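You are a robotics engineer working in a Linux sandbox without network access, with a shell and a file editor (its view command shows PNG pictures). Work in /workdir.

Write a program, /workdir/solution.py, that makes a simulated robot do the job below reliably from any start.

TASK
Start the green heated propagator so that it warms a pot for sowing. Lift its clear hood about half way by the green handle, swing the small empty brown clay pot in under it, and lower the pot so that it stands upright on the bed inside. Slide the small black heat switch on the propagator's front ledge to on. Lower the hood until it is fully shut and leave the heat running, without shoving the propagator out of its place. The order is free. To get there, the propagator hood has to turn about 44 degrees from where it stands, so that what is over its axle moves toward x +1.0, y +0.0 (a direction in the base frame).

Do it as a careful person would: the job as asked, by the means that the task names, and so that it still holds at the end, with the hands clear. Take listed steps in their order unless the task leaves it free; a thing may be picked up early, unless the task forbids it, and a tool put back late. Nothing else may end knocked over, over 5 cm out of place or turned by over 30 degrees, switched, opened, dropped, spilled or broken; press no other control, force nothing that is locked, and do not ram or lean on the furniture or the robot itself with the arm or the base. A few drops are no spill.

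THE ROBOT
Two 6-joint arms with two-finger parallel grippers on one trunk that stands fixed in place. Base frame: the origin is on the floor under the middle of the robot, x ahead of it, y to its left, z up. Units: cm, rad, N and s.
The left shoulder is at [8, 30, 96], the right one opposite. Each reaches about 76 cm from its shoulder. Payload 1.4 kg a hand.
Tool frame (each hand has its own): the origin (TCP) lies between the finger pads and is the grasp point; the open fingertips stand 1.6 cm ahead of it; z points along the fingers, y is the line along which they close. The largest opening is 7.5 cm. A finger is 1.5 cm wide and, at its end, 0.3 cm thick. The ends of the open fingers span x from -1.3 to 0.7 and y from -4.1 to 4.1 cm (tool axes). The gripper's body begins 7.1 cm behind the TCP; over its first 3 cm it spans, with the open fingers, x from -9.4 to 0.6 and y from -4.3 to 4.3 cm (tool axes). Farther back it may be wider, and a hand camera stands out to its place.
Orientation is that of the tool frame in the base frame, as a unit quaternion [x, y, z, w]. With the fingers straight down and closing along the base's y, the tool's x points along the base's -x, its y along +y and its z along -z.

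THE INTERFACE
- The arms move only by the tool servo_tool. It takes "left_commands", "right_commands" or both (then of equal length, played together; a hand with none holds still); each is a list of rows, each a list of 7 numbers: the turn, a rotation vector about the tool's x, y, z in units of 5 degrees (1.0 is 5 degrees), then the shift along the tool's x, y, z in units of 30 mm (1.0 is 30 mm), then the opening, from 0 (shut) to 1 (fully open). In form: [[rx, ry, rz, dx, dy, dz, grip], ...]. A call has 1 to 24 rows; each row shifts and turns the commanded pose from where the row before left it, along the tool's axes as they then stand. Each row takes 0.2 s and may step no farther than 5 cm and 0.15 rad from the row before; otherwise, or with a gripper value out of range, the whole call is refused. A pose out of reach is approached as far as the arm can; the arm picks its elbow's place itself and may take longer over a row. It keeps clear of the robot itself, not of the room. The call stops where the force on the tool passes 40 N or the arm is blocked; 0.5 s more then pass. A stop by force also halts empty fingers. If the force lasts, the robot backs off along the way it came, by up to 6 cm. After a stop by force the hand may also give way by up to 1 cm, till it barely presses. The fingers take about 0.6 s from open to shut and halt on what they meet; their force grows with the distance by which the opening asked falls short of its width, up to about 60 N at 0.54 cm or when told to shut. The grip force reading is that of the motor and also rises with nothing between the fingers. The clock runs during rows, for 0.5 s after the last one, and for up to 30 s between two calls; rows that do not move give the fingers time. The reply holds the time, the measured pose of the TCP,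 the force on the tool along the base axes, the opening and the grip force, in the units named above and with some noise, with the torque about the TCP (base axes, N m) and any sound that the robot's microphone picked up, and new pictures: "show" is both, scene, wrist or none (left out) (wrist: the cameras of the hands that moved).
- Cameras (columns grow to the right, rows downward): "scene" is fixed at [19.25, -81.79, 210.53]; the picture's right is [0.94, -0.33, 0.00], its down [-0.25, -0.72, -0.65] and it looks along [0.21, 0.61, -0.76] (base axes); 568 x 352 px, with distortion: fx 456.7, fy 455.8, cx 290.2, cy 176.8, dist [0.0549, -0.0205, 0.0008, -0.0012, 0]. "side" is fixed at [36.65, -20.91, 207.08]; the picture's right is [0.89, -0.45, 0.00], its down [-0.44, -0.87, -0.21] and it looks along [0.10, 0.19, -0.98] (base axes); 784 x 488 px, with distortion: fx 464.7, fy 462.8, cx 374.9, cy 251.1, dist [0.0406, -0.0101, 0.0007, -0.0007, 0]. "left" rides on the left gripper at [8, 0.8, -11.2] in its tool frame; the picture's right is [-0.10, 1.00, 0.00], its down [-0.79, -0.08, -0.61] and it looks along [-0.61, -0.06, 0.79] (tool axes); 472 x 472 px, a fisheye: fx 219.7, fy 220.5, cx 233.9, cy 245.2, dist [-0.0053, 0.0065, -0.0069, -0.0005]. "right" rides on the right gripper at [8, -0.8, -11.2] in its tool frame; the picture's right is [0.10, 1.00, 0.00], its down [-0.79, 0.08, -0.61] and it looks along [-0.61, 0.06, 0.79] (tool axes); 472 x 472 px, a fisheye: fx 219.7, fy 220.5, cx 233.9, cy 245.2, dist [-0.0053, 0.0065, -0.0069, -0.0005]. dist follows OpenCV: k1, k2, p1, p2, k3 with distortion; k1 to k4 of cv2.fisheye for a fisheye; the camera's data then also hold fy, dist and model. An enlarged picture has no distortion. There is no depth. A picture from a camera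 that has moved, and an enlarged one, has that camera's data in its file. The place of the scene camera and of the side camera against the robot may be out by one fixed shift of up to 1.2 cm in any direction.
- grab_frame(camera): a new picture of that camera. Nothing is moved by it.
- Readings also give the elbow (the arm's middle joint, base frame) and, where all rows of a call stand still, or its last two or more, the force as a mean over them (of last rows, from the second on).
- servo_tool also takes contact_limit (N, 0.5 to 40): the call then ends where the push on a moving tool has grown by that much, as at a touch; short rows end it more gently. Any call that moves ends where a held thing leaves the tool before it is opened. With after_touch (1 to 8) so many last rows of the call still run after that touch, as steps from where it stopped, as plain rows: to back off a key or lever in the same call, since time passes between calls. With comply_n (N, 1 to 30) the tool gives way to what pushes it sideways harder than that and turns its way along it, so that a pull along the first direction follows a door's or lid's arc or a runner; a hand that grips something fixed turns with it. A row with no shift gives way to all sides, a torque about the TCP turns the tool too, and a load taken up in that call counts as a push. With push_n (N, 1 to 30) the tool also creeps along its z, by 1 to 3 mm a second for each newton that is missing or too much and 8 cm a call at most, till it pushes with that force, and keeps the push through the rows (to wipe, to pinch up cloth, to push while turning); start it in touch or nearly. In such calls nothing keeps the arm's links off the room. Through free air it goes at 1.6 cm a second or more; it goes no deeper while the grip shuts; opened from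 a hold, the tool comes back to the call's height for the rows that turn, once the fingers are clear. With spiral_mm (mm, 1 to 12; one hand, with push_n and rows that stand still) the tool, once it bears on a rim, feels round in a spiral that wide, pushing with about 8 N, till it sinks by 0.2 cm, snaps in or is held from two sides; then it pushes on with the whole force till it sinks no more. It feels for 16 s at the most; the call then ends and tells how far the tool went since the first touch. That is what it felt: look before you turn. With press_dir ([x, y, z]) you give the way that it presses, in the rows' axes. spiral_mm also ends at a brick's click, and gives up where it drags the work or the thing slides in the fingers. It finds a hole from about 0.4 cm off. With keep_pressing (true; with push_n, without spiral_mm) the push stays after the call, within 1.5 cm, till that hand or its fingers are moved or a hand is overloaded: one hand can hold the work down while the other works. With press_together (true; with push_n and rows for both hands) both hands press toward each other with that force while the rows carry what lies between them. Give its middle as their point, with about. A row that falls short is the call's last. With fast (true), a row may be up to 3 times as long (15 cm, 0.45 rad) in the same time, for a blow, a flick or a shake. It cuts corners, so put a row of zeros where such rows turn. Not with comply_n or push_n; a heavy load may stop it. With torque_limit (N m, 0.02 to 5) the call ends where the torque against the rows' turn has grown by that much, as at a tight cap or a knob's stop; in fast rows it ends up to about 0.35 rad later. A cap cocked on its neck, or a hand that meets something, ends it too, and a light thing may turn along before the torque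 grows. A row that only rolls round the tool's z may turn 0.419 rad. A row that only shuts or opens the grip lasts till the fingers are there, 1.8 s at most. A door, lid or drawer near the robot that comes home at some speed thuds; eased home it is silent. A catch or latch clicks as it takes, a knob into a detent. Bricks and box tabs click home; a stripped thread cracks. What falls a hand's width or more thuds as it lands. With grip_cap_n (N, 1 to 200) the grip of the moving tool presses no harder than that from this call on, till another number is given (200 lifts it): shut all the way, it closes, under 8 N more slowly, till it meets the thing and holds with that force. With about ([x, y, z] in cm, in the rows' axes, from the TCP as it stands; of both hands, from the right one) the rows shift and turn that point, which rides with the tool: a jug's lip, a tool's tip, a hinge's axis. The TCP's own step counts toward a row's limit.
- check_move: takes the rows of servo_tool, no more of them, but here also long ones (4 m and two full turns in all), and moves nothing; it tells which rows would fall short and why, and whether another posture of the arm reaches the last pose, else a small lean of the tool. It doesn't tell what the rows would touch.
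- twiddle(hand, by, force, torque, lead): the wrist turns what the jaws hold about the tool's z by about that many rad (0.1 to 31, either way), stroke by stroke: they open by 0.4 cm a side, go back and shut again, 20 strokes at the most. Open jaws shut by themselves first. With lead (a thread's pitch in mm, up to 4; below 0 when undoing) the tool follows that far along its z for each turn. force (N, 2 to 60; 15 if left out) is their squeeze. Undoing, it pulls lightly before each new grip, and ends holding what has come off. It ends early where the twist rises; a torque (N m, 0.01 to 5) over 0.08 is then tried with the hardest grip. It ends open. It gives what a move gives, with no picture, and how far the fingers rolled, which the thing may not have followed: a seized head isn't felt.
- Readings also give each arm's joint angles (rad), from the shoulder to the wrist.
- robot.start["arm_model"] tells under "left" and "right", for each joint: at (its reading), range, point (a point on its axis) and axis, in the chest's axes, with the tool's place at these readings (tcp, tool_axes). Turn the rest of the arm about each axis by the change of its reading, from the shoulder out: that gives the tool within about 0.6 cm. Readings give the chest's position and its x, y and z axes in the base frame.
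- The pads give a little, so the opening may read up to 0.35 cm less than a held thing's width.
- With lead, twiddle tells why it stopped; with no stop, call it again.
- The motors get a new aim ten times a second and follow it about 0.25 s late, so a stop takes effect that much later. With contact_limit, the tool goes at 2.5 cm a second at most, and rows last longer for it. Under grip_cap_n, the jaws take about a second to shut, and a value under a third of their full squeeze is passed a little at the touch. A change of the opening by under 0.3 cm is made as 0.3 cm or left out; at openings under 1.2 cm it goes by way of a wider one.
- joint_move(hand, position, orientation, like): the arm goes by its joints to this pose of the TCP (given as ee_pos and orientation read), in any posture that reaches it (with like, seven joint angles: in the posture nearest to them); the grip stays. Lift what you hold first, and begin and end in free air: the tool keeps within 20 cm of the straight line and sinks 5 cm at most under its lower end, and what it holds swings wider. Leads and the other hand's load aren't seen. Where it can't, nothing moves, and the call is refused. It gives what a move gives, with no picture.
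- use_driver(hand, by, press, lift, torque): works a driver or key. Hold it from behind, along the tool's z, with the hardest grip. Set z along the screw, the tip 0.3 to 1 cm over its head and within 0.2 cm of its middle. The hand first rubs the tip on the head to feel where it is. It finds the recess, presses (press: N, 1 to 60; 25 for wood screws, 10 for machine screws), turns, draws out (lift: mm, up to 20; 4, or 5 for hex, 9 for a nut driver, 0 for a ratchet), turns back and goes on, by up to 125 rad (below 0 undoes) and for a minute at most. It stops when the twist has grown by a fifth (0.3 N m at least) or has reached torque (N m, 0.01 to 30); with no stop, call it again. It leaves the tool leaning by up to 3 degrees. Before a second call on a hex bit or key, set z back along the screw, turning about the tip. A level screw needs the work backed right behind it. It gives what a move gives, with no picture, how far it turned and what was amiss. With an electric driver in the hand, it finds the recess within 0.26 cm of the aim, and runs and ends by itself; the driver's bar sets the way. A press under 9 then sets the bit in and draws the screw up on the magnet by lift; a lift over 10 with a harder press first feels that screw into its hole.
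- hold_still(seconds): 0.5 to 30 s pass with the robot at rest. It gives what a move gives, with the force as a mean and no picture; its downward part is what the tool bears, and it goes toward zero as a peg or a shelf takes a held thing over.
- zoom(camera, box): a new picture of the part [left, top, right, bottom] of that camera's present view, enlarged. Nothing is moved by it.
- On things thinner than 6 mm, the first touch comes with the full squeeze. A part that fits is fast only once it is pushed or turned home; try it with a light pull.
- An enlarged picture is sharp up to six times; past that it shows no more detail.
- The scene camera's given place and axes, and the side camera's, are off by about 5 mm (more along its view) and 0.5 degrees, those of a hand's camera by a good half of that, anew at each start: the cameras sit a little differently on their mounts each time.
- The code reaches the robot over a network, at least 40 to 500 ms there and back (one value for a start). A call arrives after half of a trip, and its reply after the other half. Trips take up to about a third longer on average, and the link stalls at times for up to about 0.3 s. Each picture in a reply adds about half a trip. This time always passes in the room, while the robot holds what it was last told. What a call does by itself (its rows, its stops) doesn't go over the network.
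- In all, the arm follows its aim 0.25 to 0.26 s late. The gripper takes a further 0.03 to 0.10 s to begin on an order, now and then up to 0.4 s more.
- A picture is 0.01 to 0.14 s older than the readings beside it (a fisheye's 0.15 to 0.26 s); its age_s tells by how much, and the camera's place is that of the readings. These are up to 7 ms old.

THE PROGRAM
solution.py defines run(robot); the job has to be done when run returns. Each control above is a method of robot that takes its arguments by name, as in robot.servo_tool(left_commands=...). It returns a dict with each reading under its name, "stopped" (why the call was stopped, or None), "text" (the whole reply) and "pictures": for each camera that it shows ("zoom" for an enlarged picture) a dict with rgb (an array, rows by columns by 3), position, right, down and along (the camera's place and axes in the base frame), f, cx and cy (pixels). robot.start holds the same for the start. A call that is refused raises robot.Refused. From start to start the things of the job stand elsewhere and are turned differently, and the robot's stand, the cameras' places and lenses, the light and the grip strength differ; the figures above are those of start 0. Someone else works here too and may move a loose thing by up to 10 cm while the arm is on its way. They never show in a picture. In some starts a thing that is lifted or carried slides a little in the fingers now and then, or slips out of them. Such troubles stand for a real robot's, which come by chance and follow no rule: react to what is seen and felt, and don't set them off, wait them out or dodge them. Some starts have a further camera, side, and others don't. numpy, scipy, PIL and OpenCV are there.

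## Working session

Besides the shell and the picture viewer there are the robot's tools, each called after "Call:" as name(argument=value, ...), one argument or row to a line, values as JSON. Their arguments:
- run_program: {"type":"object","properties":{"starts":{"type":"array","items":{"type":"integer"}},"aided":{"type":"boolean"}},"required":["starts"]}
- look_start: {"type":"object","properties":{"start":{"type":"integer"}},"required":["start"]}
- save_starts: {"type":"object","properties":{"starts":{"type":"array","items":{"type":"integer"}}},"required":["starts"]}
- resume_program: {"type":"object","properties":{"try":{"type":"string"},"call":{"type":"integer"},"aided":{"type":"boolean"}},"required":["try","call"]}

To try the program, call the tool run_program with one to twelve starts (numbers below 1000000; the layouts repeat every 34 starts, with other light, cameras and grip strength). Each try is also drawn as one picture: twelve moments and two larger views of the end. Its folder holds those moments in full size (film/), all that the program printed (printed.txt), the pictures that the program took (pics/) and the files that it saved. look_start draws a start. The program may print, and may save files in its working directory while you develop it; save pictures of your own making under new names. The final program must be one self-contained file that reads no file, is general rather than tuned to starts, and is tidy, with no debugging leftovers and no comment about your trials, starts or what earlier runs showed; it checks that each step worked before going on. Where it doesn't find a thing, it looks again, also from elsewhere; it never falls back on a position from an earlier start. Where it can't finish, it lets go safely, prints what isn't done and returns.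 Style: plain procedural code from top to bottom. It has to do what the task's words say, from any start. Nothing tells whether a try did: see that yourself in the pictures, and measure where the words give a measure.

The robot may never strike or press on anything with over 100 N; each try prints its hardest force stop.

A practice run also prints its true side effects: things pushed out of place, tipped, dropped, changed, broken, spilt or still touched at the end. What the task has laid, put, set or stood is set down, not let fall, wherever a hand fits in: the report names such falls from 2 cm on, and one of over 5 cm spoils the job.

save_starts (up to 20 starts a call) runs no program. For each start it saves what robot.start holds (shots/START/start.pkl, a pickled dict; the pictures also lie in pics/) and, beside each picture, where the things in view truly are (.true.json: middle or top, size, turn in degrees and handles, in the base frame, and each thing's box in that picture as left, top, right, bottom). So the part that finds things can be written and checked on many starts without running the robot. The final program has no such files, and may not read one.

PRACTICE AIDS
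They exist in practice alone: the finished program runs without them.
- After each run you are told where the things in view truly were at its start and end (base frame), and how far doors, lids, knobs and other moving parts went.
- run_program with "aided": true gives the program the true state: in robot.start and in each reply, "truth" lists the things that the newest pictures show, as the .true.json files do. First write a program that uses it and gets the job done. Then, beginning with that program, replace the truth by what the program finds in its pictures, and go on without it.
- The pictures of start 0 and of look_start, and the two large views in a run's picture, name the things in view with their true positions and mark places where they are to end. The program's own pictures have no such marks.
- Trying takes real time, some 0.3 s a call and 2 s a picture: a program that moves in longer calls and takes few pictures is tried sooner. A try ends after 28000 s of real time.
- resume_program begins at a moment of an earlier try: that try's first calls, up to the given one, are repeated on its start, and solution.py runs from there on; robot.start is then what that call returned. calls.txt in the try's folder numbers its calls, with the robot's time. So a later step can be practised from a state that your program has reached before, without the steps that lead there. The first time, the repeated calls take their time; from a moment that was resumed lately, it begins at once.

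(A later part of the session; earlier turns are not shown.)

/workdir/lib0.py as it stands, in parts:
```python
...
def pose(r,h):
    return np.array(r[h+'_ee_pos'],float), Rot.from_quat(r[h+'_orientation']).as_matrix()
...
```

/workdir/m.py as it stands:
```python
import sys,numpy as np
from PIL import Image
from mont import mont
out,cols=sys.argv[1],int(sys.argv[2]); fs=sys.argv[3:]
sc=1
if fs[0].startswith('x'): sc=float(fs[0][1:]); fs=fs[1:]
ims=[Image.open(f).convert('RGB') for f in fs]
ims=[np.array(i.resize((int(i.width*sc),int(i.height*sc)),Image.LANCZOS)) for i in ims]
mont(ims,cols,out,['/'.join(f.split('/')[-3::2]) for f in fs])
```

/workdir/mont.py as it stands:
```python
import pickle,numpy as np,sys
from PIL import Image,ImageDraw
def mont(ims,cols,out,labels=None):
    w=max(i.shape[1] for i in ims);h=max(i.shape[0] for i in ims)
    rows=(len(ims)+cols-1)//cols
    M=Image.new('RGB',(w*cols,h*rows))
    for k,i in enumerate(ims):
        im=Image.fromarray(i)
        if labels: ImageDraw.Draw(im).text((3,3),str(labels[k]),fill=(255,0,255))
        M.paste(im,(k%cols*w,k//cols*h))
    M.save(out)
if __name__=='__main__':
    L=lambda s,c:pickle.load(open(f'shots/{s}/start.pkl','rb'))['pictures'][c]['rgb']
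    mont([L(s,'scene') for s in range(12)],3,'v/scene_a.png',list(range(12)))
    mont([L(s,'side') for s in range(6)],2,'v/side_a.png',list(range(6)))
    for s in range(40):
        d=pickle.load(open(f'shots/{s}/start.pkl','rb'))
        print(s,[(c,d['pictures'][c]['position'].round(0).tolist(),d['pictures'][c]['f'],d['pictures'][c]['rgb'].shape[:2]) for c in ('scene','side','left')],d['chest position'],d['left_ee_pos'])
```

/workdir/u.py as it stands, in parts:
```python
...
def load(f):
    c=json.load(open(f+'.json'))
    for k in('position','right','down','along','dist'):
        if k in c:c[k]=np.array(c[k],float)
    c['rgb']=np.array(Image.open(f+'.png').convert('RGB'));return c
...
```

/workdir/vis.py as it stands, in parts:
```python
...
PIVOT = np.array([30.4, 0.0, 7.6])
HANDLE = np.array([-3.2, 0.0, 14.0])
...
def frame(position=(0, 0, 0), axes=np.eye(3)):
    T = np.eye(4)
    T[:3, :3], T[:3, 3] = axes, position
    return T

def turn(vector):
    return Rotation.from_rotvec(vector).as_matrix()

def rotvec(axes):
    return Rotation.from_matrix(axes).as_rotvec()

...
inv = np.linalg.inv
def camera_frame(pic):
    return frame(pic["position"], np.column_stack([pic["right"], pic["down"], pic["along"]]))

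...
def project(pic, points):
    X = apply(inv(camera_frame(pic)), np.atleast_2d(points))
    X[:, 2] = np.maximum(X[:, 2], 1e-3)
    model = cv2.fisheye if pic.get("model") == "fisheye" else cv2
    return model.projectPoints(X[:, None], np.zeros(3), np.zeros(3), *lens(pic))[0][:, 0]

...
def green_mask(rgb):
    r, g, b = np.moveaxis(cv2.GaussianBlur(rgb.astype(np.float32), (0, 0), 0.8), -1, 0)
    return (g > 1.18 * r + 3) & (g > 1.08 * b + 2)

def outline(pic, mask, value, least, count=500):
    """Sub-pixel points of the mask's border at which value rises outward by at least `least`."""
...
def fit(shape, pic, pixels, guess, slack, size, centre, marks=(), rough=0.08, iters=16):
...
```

View /workdir/v/a.png

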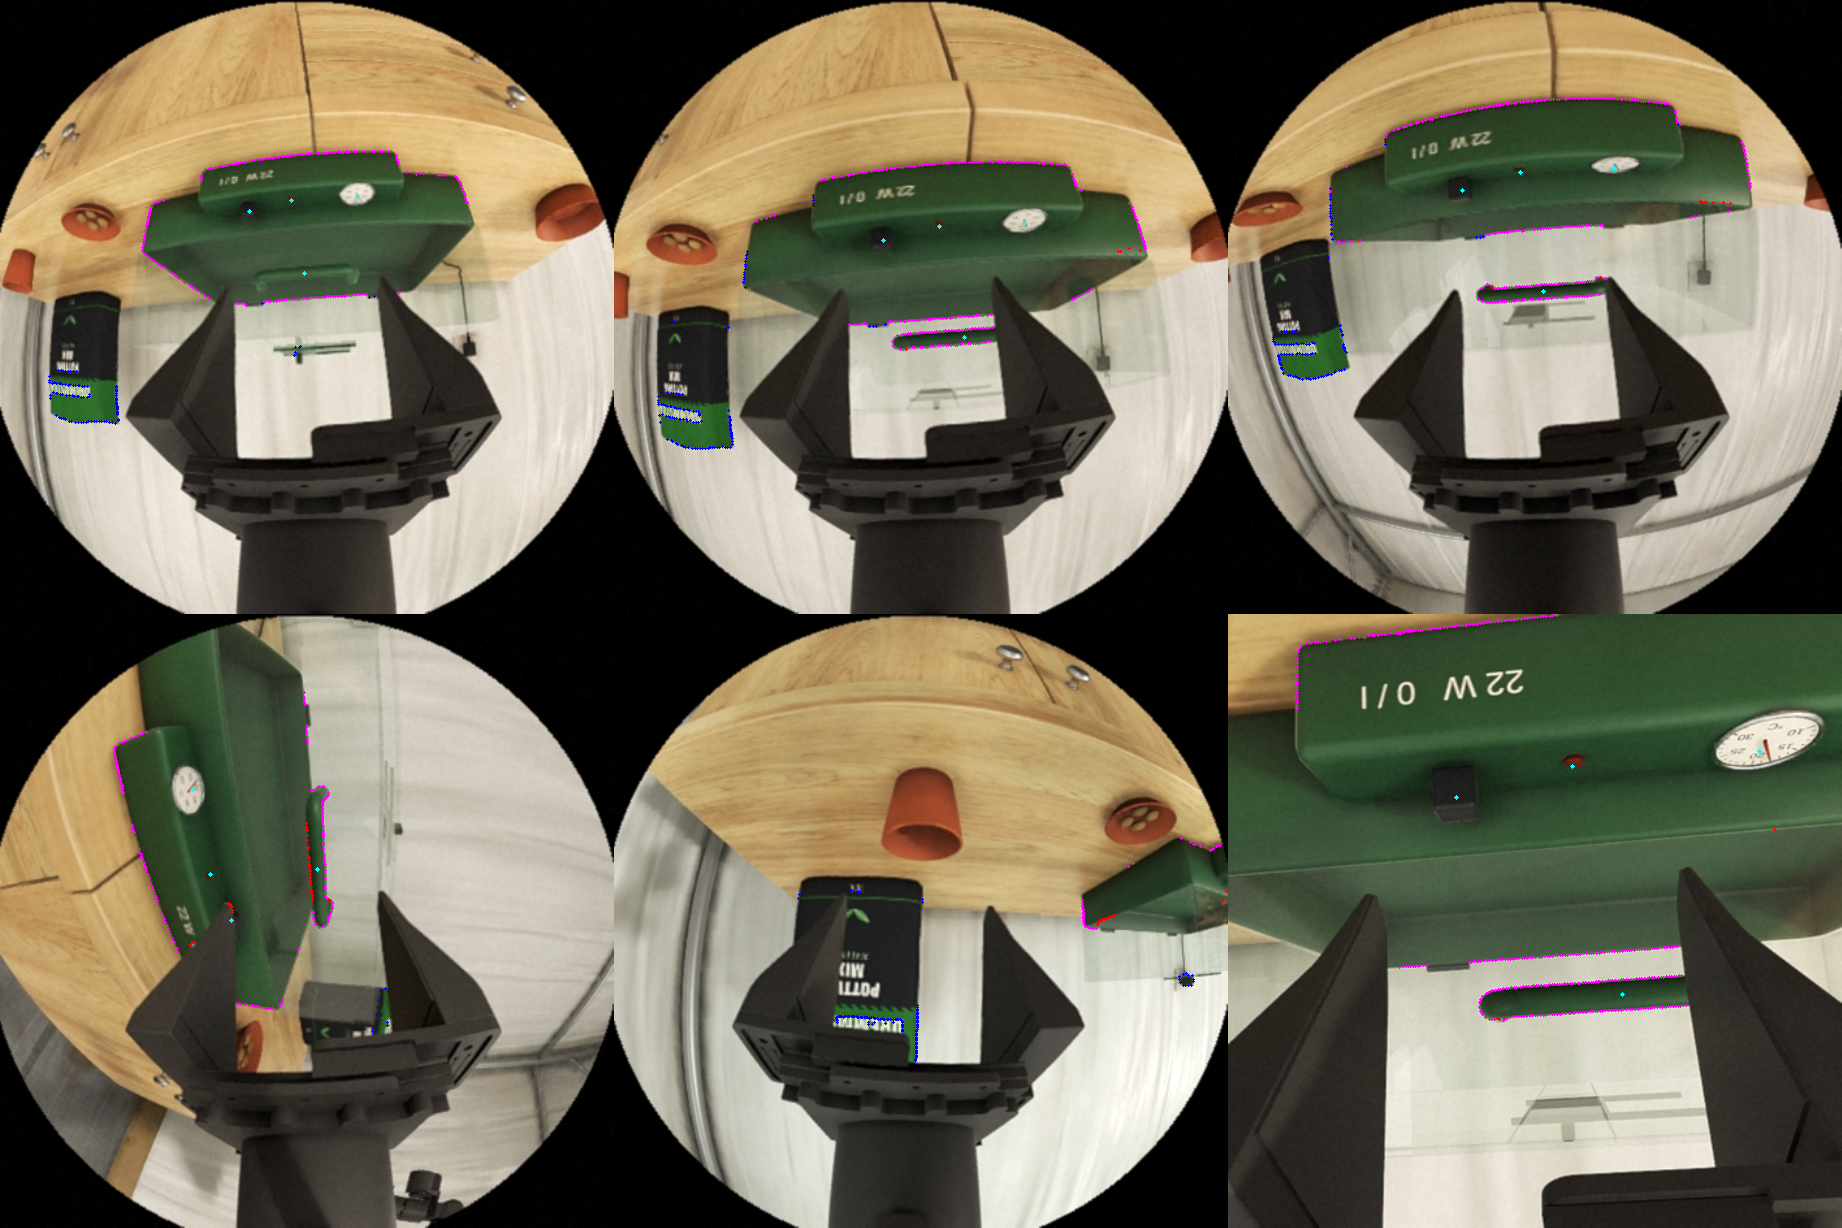

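```bash
cd /workdir && cat > t4.py <<'E'
import pickle
from vis import *
from mont import mont
from lib0 import pose
ims=[]
for h in('left','right'):
  A=[]
  for s in range(40):
    d=pickle.load(open(f'shots/{s}/start.pkl','rb'));c=d['pictures'][h]
    p,R=pose(d,h)
    C=inv(frame(p,R))@camera_frame(c)
    if s<5: print(C[:3,3].round(2),C[:3,2].round(3),c['f'],c['cx'],c['cy'])
    A.append(c['rgb'])
  ims+= [np.mean(A,0).astype(np.uint8)]+A[1:6]
mont(ims,4,'v/a.png')
E
python3 t4.py
cat > arm0.py <<'E'

def tool_axes(yaw,pitch,roll=0):
    R0=np.array([[0,0,1],[0,1,0],[-1,0,0.]])
    return Rotation.from_euler('ZY',[yaw,pitch],degrees=True).as_matrix()@R0@Rotation.from_euler('z',roll,degrees=True).as_matrix()
def read(r,h): return frame(r[h+'_ee_pos'],Rotation.from_quat(r[h+'_orientation']).as_matrix())
def rows_to(A,B,g,step=3.0,rstep=0.12):
    rv=rotvec(A[:3,:3].T@B[:3,:3]);dp=B[:3,3]-A[:3,3]
    n=int(max(1,np.ceil(np.linalg.norm(dp)/step),np.ceil(np.linalg.norm(rv)/rstep)))
    return [[float(x) for x in [*(rv/n/np.radians(5)),*((A[:3,:3]@turn(rv*i/n)).T@dp/n/3),g]] for i in range(n)]
S={}
def tr(r,n):
    for t in r.get('truth',[]):
        if t['name']==n: return t
    return {}
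def go(robot,h,T,g,step=3.0,tag='',**k):
    rows=rows_to(S[h],T,g,step)
    for i in range(0,len(rows),24): r=robot.servo_tool(**{h+'_commands':rows[i:i+24]},**k)
    S[h]=T;Q=read(r,h)
    print(f"{tag} t={r['t']} {h} pos={Q[:3,3]} err={(Q-T)[:3,3].round(2)} rerr={np.degrees(rotvec(Q[:3,:3]@T[:3,:3].T)).round(1)} F={r[h+'_force']} w={r[h+'_grip_width']} gf={r[h+'_gripper_force']} stop={r['stopped']}",
      'hood',tr(r,'propagator hood').get('now'),'sw',tr(r,'heat switch').get('now'),'prop',tr(r,'heated propagator').get('centre'),tr(r,'heated propagator').get('yaw'),'pot',tr(r,'clay pot').get('centre'),tr(r,'clay pot').get('tilt'),[l for l in r['text'].split('\n') if not l.startswith(('left','right','chest','t:'))])
    return r
def see(pic,guess,shape=shut_shape):
    px=outline(pic,green_mask(pic['rgb']),pic['rgb'][...,0],30)
    T,miss=fit(shape,pic,px,guess,np.array([3,3,3,.1,.1,.1]),30,np.array([13,0,4.]))
    print('see',T[:3,3].round(2),np.degrees(rotvec(T[:3,:3])).round(2),(abs(miss)<.005).sum())
    return T
E
cat vis.py arm0.py > solution.py; cat >> solution.py <<'E'
def run(robot):
    r=robot.start
    for h in('left','right'): S[h]=read(r,h)
    yc=tr(r,'heated propagator')['centre'][1]
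    P0=frame([56,yc,87])
    go(robot,'left',frame([34,30,100],tool_axes(0,70)),1)
    r=go(robot,'left',P0@frame([-12,-5.5,11],tool_axes(0,15)),.6,show='wrist')
    P=see(r['pictures']['left'],P0)
    r=go(robot,'left',P@frame([-7,-5.5,7],tool_axes(0,15)),.6,show='wrist')
    P=see(r['pictures']['left'],P)
    r=go(robot,'left',P@frame([-2.7,-5.5,6.7],tool_axes(0,15)),.6,step=1,show='wrist')
    P=see(r['pictures']['left'],P)
    for cam in('scene','side'):
        u,v=project(robot.start['pictures'][cam],[46,yc-5,96])[0];s=50
        robot.zoom(camera=cam,box=[int(u-s),int(v-s),int(u+s),int(v+s)])
    for y in np.arange(-6.4,-10.1,-.3):
        r=go(robot,'left',P@frame([-2.7,y,6.7],tool_axes(0,15)),.6,step=1,show='wrist',tag=f'{y:.1f}')
    r=go(robot,'left',P@frame([-2.7,-7,6.7],tool_axes(0,15)),.6,step=1)
    r=go(robot,'left',P@frame([-12,-5.5,9],tool_axes(0,15)),.6,show='wrist')
    r=go(robot,'left',P@frame([-12,0,14],tool_axes(0,0,90)),.6,show='wrist')
    P=see(r['pictures']['left'],P)
    r=go(robot,'left',P@frame([-7,0,14],tool_axes(0,0,90)),.6,show='wrist')
    P=see(r['pictures']['left'],P)
    r=go(robot,'left',P@frame(HANDLE,tool_axes(0,0,90)),.6,step=1,show='wrist')
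    r=go(robot,'left',S['left'],0,grip_cap_n=10,show='wrist')
    def at(a): return P@frame(PIVOT+turn([0,np.radians(a),0])@(HANDLE-PIVOT),tool_axes(0,0,90))
    for a in range(5,51,5):
        r=go(robot,'left',at(a),0,step=1,show='both',tag=str(a))
    r=go(robot,'left',S['left'],1,show='both')
    robot.hold_still(seconds=5)
    r=go(robot,'left',S['left'],1,show='both')
    for cam in('scene','side'):
        u,v=project(robot.start['pictures'][cam],[66,yc,110])[0];s=80
        robot.zoom(camera=cam,box=[int(u-s),int(v-s),int(u+s),int(v+s)])
E
```

```text
[  7.9    0.81 -11.29] [-0.608 -0.06   0.791] 219.7 233.9 245.2
[  7.92   0.81 -11.3 ] [-0.609 -0.06   0.791] 219.7 233.9 245.2
[  7.91   0.81 -11.27] [-0.609 -0.06   0.791] 219.7 233.9 245.2
[  7.89   0.8  -11.3 ] [-0.608 -0.06   0.791] 219.7 233.9 245.2
[  7.88   0.82 -11.28] [-0.61 -0.06  0.79] 219.7 233.9 245.2
[  8.02  -0.78 -11.16] [-0.609  0.062  0.791] 219.7 233.9 245.2
[  8.05  -0.77 -11.13] [-0.61   0.059  0.79 ] 219.7 233.9 245.2
[  8.04  -0.76 -11.18] [-0.609  0.061  0.791] 219.7 233.9 245.2
[  8.04  -0.74 -11.17] [-0.609  0.06   0.791] 219.7 233.9 245.2
[  8.03  -0.76 -11.13] [-0.61   0.059  0.79 ] 219.7 233.9 245.2
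```

View /workdir/v/a.png

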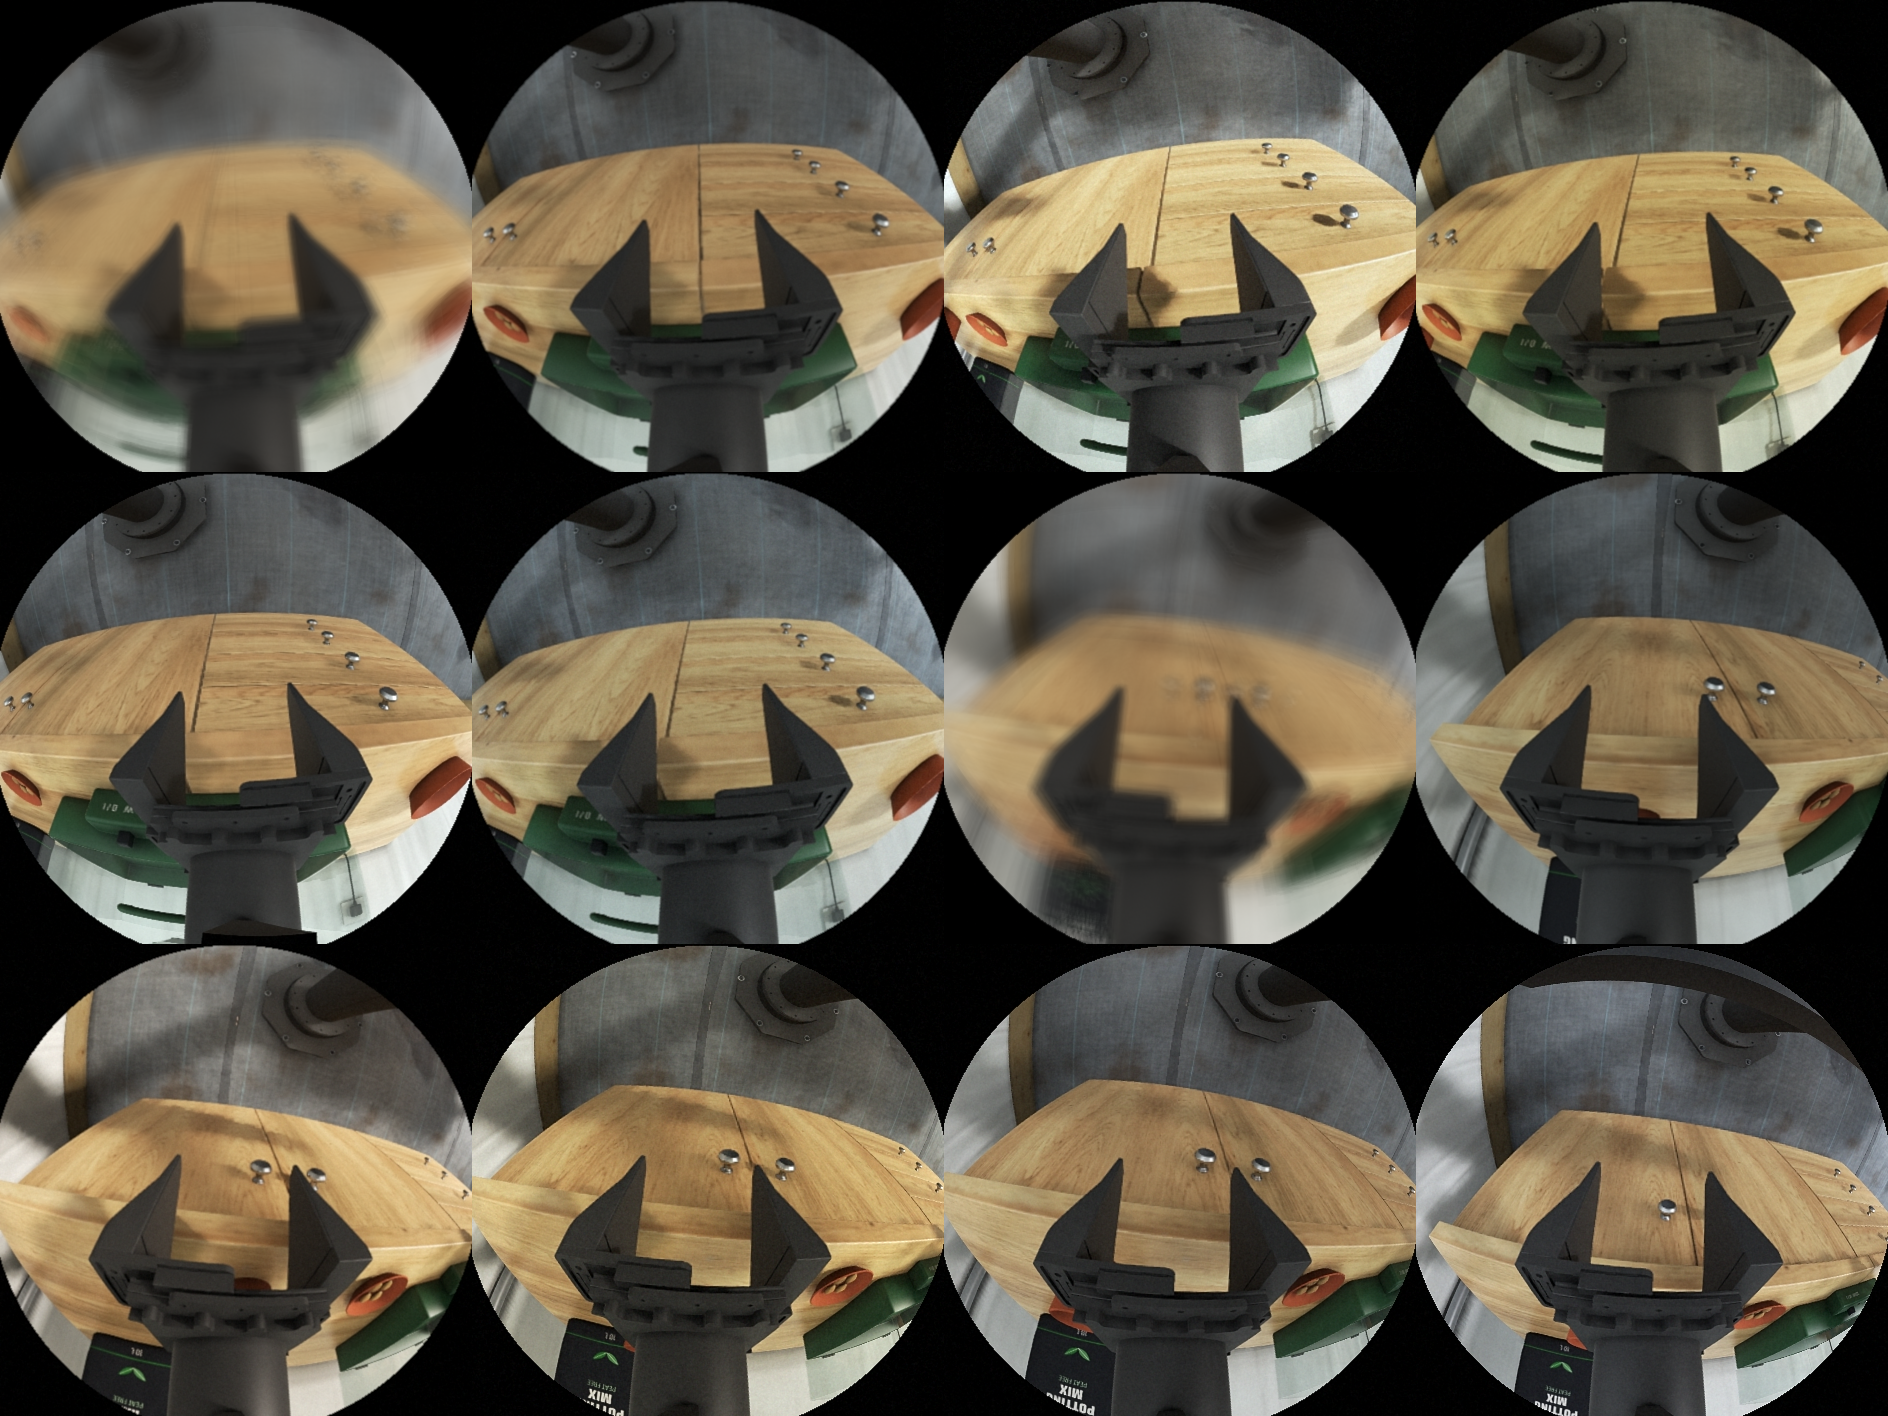

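Call:
run_program(
  starts=[0],
  aided=true,
)

```text
start 0: the program ran to its end; ended at 70 s after 40 calls; force stops 0; side effects: propagator hood is still touched; picture: runs/004_start0/film.png
truly, at the start (base frame, cm): propagator hood middle [70.7, 23.0, 102.8], turned to -0.0 degrees (shut 0.0, open 100.0); clay pot middle [57.4, -34.0, 90.5], turned 144.0 degrees; propagator bed top [71.0, 23.0, 89.8], turned 0.0 degrees; heat switch middle [54.0, 17.5, 92.9], slid to 0.0 (shut 0.0, open 1.4); broad bean seed middle [53.6, -9.1, 87.7], turned -13.0 degrees; broad bean seed middle [56.4, -9.1, 87.7], turned 2.0 degrees; bean saucer middle [55.0, -8.0, 88.0], turned 0.0 degrees; broad bean seed middle [53.6, -6.9, 87.7], turned 3.0 degrees; broad bean seed middle [56.4, -6.9, 87.7], turned -12.0 degrees; heated propagator middle [69.0, 23.0, 90.7], turned 0.0 degrees; vent slider middle [71.0, 20.5, 106.7], slid to 0.0 (shut 0.0, open 4.8); top chest drawer middle [69.3, 55.0, 74.4], slid to 0.0 (shut 0.0, open 44.5); right store cupboard door middle [50.7, -42.7, 49.0], turned to 0.0 degrees (shut 0.0, open 108.0); soaking saucer middle [59.0, 68.0, 89.0], turned 0.0 degrees
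truly, at the end (base frame, cm): propagator hood middle [82.1, 23.0, 111.8], turned to 48.4 degrees (shut 0.0, open 100.0); clay pot middle [57.4, -34.0, 90.5], turned 144.0 degrees; propagator bed top [71.0, 23.0, 89.8], turned 0.0 degrees; heat switch middle [54.0, 17.5, 92.9], slid to 0.02 (shut 0.0, open 1.4); vent slider middle [85.2, 20.5, 114.2], slid to 0.0 (shut 0.0, open 4.8); broad bean seed middle [53.6, -9.1, 87.7], turned -13.0 degrees; broad bean seed middle [56.4, -9.1, 87.7], turned 2.0 degrees; bean saucer middle [55.0, -8.0, 88.0], turned 0.0 degrees; broad bean seed middle [53.6, -6.9, 87.7], turned 3.0 degrees; broad bean seed middle [56.4, -6.9, 87.7], turned -12.0 degrees; heated propagator middle [69.0, 23.0, 90.7], turned 0.0 degrees; right store cupboard door middle [50.7, -42.7, 49.0], turned to 0.0 degrees (shut 0.0, open 108.0)
truly, parts that move: propagator hood turns from 0 (shut) to 100 (open) degrees: -0 at the start, -0 to 48.4 on the way, 48.4 at the end; heat switch slides from 0 (shut) to 14 (open) mm: 0 at the start, 0 to 0.2 on the way, 0.2 at the end; vent slider slides from 0 (shut) to 48 (open) mm: 0 at the start, 0 to 0 on the way, 0 at the end; top chest drawer slides from 0 (shut) to 445 (open) mm: 0 at the start, 0 to 0 on the way, 0 at the end; right store cupboard door turns from 0 (shut) to 108 (open) degrees: 0 at the start, 0 to 0 on the way, 0 at the end
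0, 90.5] 0 []
5 t=42.0 left pos=[ 51.99  23.27 102.64] err=[-0.49 -0.12 -1.96] rerr=[ 0.2  2.7 -0.1] F=[-7.8, -0.1, -5.6] w=0.98 gf=21.4 stop=None hood 1.0 sw 0.02 prop [69.0, 23.0, 90.7] 0.0 pot [57.4, -34.0, 90.5] 0 []
10 t=43.9 left pos=[ 52.9   23.28 105.89] err=[-0.47 -0.16 -1.56] rerr=[-0.2  2.2  0.3] F=[-12.0, 0.7, -4.3] w=1.0 gf=21.6 stop=None hood 6.7 sw 0.02 prop [69.0, 23.0, 90.7] 0.0 pot [57.4, -34.0, 90.5] 0 []
15 t=45.8 left pos=[ 54.09  23.33 109.05] err=[-0.41 -0.16 -1.16] rerr=[-0.3  1.3  0.4] F=[-5.7, -1.6, -2.4] w=1.0 gf=21.6 stop=None hood 12.3 sw 0.02 prop [69.0, 23.0, 90.7] 0.0 pot [57.4, -34.0, 90.5] 0 []
20 t=47.6 left pos=[ 55.55  23.34 111.96] err=[-0.33 -0.21 -0.9 ] rerr=[-0.5  0.9  0.4] F=[-5.0, 0.5, -2.2] w=1.0 gf=21.8 stop=None hood 17.8 sw 0.02 prop [69.0, 23.0, 90.7] 0.0 pot [57.4, -34.0, 90.5] 0 []
25 t=49.5 left pos=[ 57.09  23.37 114.5 ] err=[-0.38 -0.24 -0.88] rerr=[-0.4  1.4  0. ] F=[-6.9, -0.1, -1.9] w=1.0 gf=22.2 stop=None hood 22.7 sw 0.02 prop [69.0, 23.0, 90.7] 0.0 pot [57.4, -34.0, 90.5] 0 []
30 t=51.3 left pos=[ 58.96  23.38 117.01] err=[-0.32 -0.3  -0.74] rerr=[-0.5  1.3 -0.1] F=[-7.0, 1.8, -0.8] w=1.0 gf=22.6 stop=None hood 27.9 sw 0.02 prop [69.0, 23.0, 90.7] 0.0 pot [57.4, -34.0, 90.5] 0 []
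35 t=53.2 left pos=[ 61.01  23.41 119.35] err=[-0.28 -0.33 -0.6 ] rerr=[-0.5  1.  -0.1] F=[-5.8, 0.4, -2.3] w=1.0 gf=21.2 stop=None hood 33.1 sw 0.02 prop [69.0, 23.0, 90.7] 0.0 pot [57.4, -34.0, 90.5] 0 []
40 t=55.0 left pos=[ 63.26  23.42 121.45] err=[-0.23 -0.39 -0.53] rerr=[-0.3  0.9 -0.4] F=[-8.7, 0.8, -4.2] w=0.98 gf=21.5 stop=None hood 38.2 sw 0.02 prop [69.0, 23.0, 90.7] 0.0 pot [57.4, -34.0, 90.5] 0 []
45 t=56.8 left pos=[ 65.56  23.44 123.31] err=[-0.29 -0.45 -0.49] rerr=[-0.4  0.7 -0.4] F=[-8.9, 0.5, -3.5] w=0.96 gf=20.9 stop=None hood 43.2 sw 0.02 prop [69.0, 23.0, 90.7] 0.0 pot [57.4, -34.0, 90.5] 0 []
50 t=58.8 left pos=[ 68.14  23.44 125.01] err=[-0.22 -0.52 -0.4 ] rerr=[-0.4  0.7 -0.4] F=[-14.3, 1.0, -7.1] w=0.96 gf=21.0 stop=None hood 48.3 sw 0.02 prop [69.0, 23.0, 90.7] 0.0 pot [57.4, -34.0, 90.5] 0 []
 t=60.6 left pos=[ 68.08  23.8  126.37] err=[-0.28 -0.16  0.96] rerr=[-0.5 -1.5 -0.3] F=[-5.0, 1.3, -1.9] w=7.48 gf=0.0 stop=None hood 48.4 sw 0.02 prop [69.0, 23.0, 90.7] 0.0 pot [57.4, -34.0, 90.5] 0 []
 t=67.9 left pos=[ 68.08  23.8  126.37] err=[-0.28 -0.16  0.96] rerr=[-0.5 -1.5 -0.3] F=[-5.0, 0.6, -2.1] w=7.48 gf=0.0 stop=None hood 48.4 sw 0.02 prop [69.0, 23.0, 90.7] 0.0 pot [57.4, -34.0, 90.5] 0 []
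```

```bash
cd /workdir && cut -c1-220 runs/004_start0/printed.txt | head -32; P=runs/004_start0/pics; ls $P | grep png | tr '\n' ' '
```

```text
 t=1.8 left pos=[34.16 29.98 99.95] err=[ 0.16 -0.02 -0.05] rerr=[-0.1 -0.  -0.2] F=[4.5, -0.2, 3.5] w=7.5 gf=0.1 stop=None hood -0.0 sw 0.0 prop [69.0, 23.0, 90.7] 0.0 pot [57.4, -34.0, 90.5] 0 []
 t=4.2 left pos=[44.11 17.51 98.42] err=[0.11 0.01 0.42] rerr=[-0.5 -0.3 -0.1] F=[-0.2, 1.6, 3.3] w=4.5 gf=0.0 stop=None hood -0.0 sw 0.0 prop [69.0, 23.0, 90.7] 0.0 pot [57.4, -34.0, 90.5] 0 []
see [55.55 22.62 88.72] [-0.88  0.16  0.68] 266
 t=5.8 left pos=[48.3  17.19 95.68] err=[-0.33  0.04 -0.14] rerr=[ 0.2  0.5 -0.2] F=[-4.9, 1.4, -0.1] w=4.5 gf=0.0 stop=None hood -0.0 sw 0.0 prop [69.0, 23.0, 90.7] 0.0 pot [57.4, -34.0, 90.5] 0 []
see [55.66 22.97 88.21] [-0.85 -1.54  1.06] 200
 t=7.9 left pos=[52.52 17.52 94.71] err=[-0.37  0.   -0.2 ] rerr=[-0.3  0.6 -0.2] F=[-3.3, 1.0, 0.2] w=4.5 gf=0.0 stop=None hood -0.0 sw 0.0 prop [69.0, 23.0, 90.7] 0.0 pot [57.4, -34.0, 90.5] 0 []
see [55.51 22.94 88.07] [-0.58 -1.93  1.18] 150
-6.4 t=10.4 left pos=[52.46 16.82 94.51] err=[-0.25  0.27 -0.23] rerr=[-0.1  0.8  0. ] F=[-6.2, 3.9, 1.6] w=4.5 gf=0.1 stop=None hood -0.0 sw 0.0 prop [69.0, 23.0, 90.7] 0.0 pot [57.4, -34.0, 90.5] 0 []
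-6.7 t=11.7 left pos=[52.45 16.48 94.54] err=[-0.27  0.23 -0.2 ] rerr=[-0.1  0.8 -0.1] F=[-4.5, 4.0, 0.0] w=4.5 gf=0.1 stop=None hood -0.0 sw 0.0 prop [69.0, 23.0, 90.7] 0.0 pot [57.4, -34.0, 90.5] 0 []
-7.0 t=13.0 left pos=[52.6  16.2  94.66] err=[-0.12  0.25 -0.08] rerr=[-0.   0.5 -0. ] F=[-2.7, 2.1, 1.9] w=4.5 gf=0.0 stop=None hood -0.0 sw 0.0 prop [69.0, 23.0, 90.7] 0.0 pot [57.4, -34.0, 90.5] 0 []
-7.3 t=14.3 left pos=[52.54 15.83 94.72] err=[-0.19  0.18 -0.03] rerr=[-0.   0.4 -0. ] F=[-2.5, 2.0, 0.9] w=4.5 gf=0.0 stop=None hood -0.0 sw 0.0 prop [69.0, 23.0, 90.7] 0.0 pot [57.4, -34.0, 90.5] 0 []
-7.6 t=15.6 left pos=[52.56 15.65 94.76] err=[-0.18  0.3   0.01] rerr=[0.2 0.3 0.3] F=[-5.6, 3.6, 1.3] w=4.5 gf=0.2 stop=None hood -0.0 sw 0.0 prop [69.0, 23.0, 90.7] 0.0 pot [57.4, -34.0, 90.5] 0 []
-7.9 t=16.8 left pos=[52.6  15.63 94.77] err=[-0.14  0.58  0.02] rerr=[0.3 0.2 0.7] F=[-3.9, 3.4, 0.5] w=4.5 gf=0.2 stop=None hood -0.0 sw 0.0 prop [69.0, 23.0, 90.7] 0.0 pot [57.4, -34.0, 90.5] 0 []
-8.2 t=18.1 left pos=[52.65 15.57 94.74] err=[-0.1   0.82 -0.02] rerr=[0.5 0.3 1.2] F=[-3.7, 3.0, -0.2] w=4.52 gf=0.3 stop=None hood -0.0 sw 0.0 prop [69.0, 23.0, 90.7] 0.0 pot [57.4, -34.0, 90.5] 0 []
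-8.5 t=19.4 left pos=[52.66 15.52 94.73] err=[-0.09  1.07 -0.03] rerr=[0.8 0.3 1.7] F=[-4.3, 4.2, -0.6] w=4.52 gf=0.9 stop=None hood -0.0 sw 0.0 prop [69.0, 23.0, 90.7] 0.0 pot [57.4, -34.0, 90.5] 0 []
-8.8 t=20.6 left pos=[52.7  15.46 94.7 ] err=[-0.06  1.31 -0.06] rerr=[1.  0.3 2.2] F=[-3.9, 4.2, -0.4] w=4.52 gf=0.8 stop=None hood -0.0 sw 0.0 prop [69.0, 23.0, 90.7] 0.0 pot [57.4, -34.0, 90.5] 0 []
-9.1 t=21.9 left pos=[52.71 15.43 94.7 ] err=[-0.06  1.58 -0.07] rerr=[1.2 0.4 2.5] F=[-4.9, 6.2, 1.9] w=4.52 gf=1.1 stop=None hood -0.0 sw 0.01 prop [69.0, 23.0, 90.7] 0.0 pot [57.4, -34.0, 90.5] 0 []
-9.4 t=23.2 left pos=[52.71 15.39 94.7 ] err=[-0.06  1.84 -0.07] rerr=[1.4 0.4 3.1] F=[-3.3, 5.2, 0.5] w=4.52 gf=1.7 stop=None hood -0.0 sw 0.01 prop [69.0, 23.0, 90.7] 0.0 pot [57.4, -34.0, 90.5] 0 []
-9.7 t=24.4 left pos=[52.73 15.35 94.68] err=[-0.05  2.1  -0.09] rerr=[1.7 0.5 3.7] F=[-3.6, 6.2, 0.8] w=4.52 gf=1.8 stop=None hood -0.0 sw 0.01 prop [69.0, 23.0, 90.7] 0.0 pot [57.4, -34.0, 90.5] 0 []
-10.0 t=25.7 left pos=[52.75 15.35 94.65] err=[-0.03  2.4  -0.13] rerr=[2.  0.5 4.3] F=[-4.0, 5.0, 0.6] w=4.52 gf=1.7 stop=None hood -0.0 sw 0.01 prop [69.0, 23.0, 90.7] 0.0 pot [57.4, -34.0, 90.5] 0 []
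 t=27.5 left pos=[52.84 15.89 94.45] err=[ 0.12 -0.06 -0.29] rerr=[0.3 0.6 0.3] F=[2.8, -1.8, -1.2] w=4.5 gf=0.1 stop=None hood -0.0 sw 0.02 prop [69.0, 23.0, 90.7] 0.0 pot [57.4, -34.0, 90.5] 0 []
 t=29.3 left pos=[43.6  17.29 96.76] err=[0.28 0.01 0.05] rerr=[-0.2  0.  -0. ] F=[5.8, -2.7, -1.8] w=4.5 gf=0.1 stop=None hood -0.0 sw 0.02 prop [69.0, 23.0, 90.7] 0.0 pot [57.4, -34.0, 90.5] 0 []
 t=33.1 left pos=[ 43.1   22.62 101.83] err=[ 0.06 -0.21  0.18] rerr=[-0.6 -0.  -0.2] F=[-0.6, -0.2, 1.4] w=4.5 gf=0.1 stop=None hood -0.0 sw 0.02 prop [69.0, 23.0, 90.7] 0.0 pot [57.4, -34.0, 90.5] 0 []
see [55.3  23.46 88.14] [-0.19 -1.34  0.8 ] 246
 t=34.7 left pos=[ 47.89  23.28 101.97] err=[-0.08 -0.13 -0.01] rerr=[-0.2 -0.1  0.1] F=[-1.6, -0.1, -3.9] w=4.5 gf=0.1 stop=None hood -0.0 sw 0.02 prop [69.0, 23.0, 90.7] 0.0 pot [57.4, -34.0, 90.5] 0 []
see [55.26 23.28 87.74] [-0.59 -0.91  1.27] 270
 t=36.7 left pos=[ 51.65  23.3  101.88] err=[-0.19 -0.05  0.19] rerr=[ 0.  -0.3 -0.1] F=[-4.5, 0.9, 2.2] w=4.5 gf=0.1 stop=None hood -0.0 sw 0.02 prop [69.0, 23.0, 90.7] 0.0 pot [57.4, -34.0, 90.5] 0 []
 t=40.4 left pos=[ 51.78  23.25 101.93] err=[-0.06 -0.1   0.24] rerr=[-0.2 -0.6 -0.1] F=[-2.0, -0.1, 0.7] w=0.98 gf=21.8 stop=None hood 0.0 sw 0.02 prop [69.0, 23.0, 90.7] 0.0 pot [57.4, -34.0, 90.5] 0 []
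5 t=42.0 left pos=[ 51.99  23.27 102.64] err=[-0.49 -0.12 -1.96] rerr=[ 0.2  2.7 -0.1] F=[-7.8, -0.1, -5.6] w=0.98 gf=21.4 stop=None hood 1.0 sw 0.02 prop [69.0, 23.0, 90.7] 0.0 pot [57.4, -34.0, 90.5] 0 []
10 t=43.9 left pos=[ 52.9   23.28 105.89] err=[-0.47 -0.16 -1.56] rerr=[-0.2  2.2  0.3] F=[-12.0, 0.7, -4.3] w=1.0 gf=21.6 stop=None hood 6.7 sw 0.02 prop [69.0, 23.0, 90.7] 0.0 pot [57.4, -34.0, 90.5] 0 []
15 t=45.8 left pos=[ 54.09  23.33 109.05] err=[-0.41 -0.16 -1.16] rerr=[-0.3  1.3  0.4] F=[-5.7, -1.6, -2.4] w=1.0 gf=21.6 stop=None hood 12.3 sw 0.02 prop [69.0, 23.0, 90.7] 0.0 pot [57.4, -34.0, 90.5] 0 []
20 t=47.6 left pos=[ 55.55  23.34 111.96] err=[-0.33 -0.21 -0.9 ] rerr=[-0.5  0.9  0.4] F=[-5.0, 0.5, -2.2] w=1.0 gf=21.8 stop=None hood 17.8 sw 0.02 prop [69.0, 23.0, 90.7] 0.0 pot [57.4, -34.0, 90.5] 0 []
000_left.png 000_right.png 000_scene.png 000_side.png 002_left.png 003_left.png 005_left.png 006_zoom.png 007_zoom.png 008_left.png 009_left.png 011_left.png 012_left.png 013_left.png 014_left.png 016_left.png 017_left.png 018_left.png 019_left.png 021_left.png 022_left.png 023_left.png 026_left.png 027_left.png 029_left.png 030_left.png 031_left.png 033_left.png 033_scene.png 034_left.png 034_scene.png 035_left.png 035_scene.png 036_left.png 036_scene.png 037_left.png 037_scene.png 038_left.png 038_scene.png 039_left.png 039_scene.png 040_left.png 040_scene.png 041_left.png 041_scene.png 042_left.png 042_scene.png 043_left.png 043_scene.png 046_left.png 046_scene.png 047_zoom.png 048_zoom.png 
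```

```bash
cd /workdir && P=runs/004_start0/pics; python3 m.py v/a.png 4 $P/00{2,3,5}_left.png $P/0{23,26,29,31,37,42,46}_left.png; python3 m.py v/b.png 2 $P/0{06,07,47,48}_zoom.png
```

```text
(no output)
```

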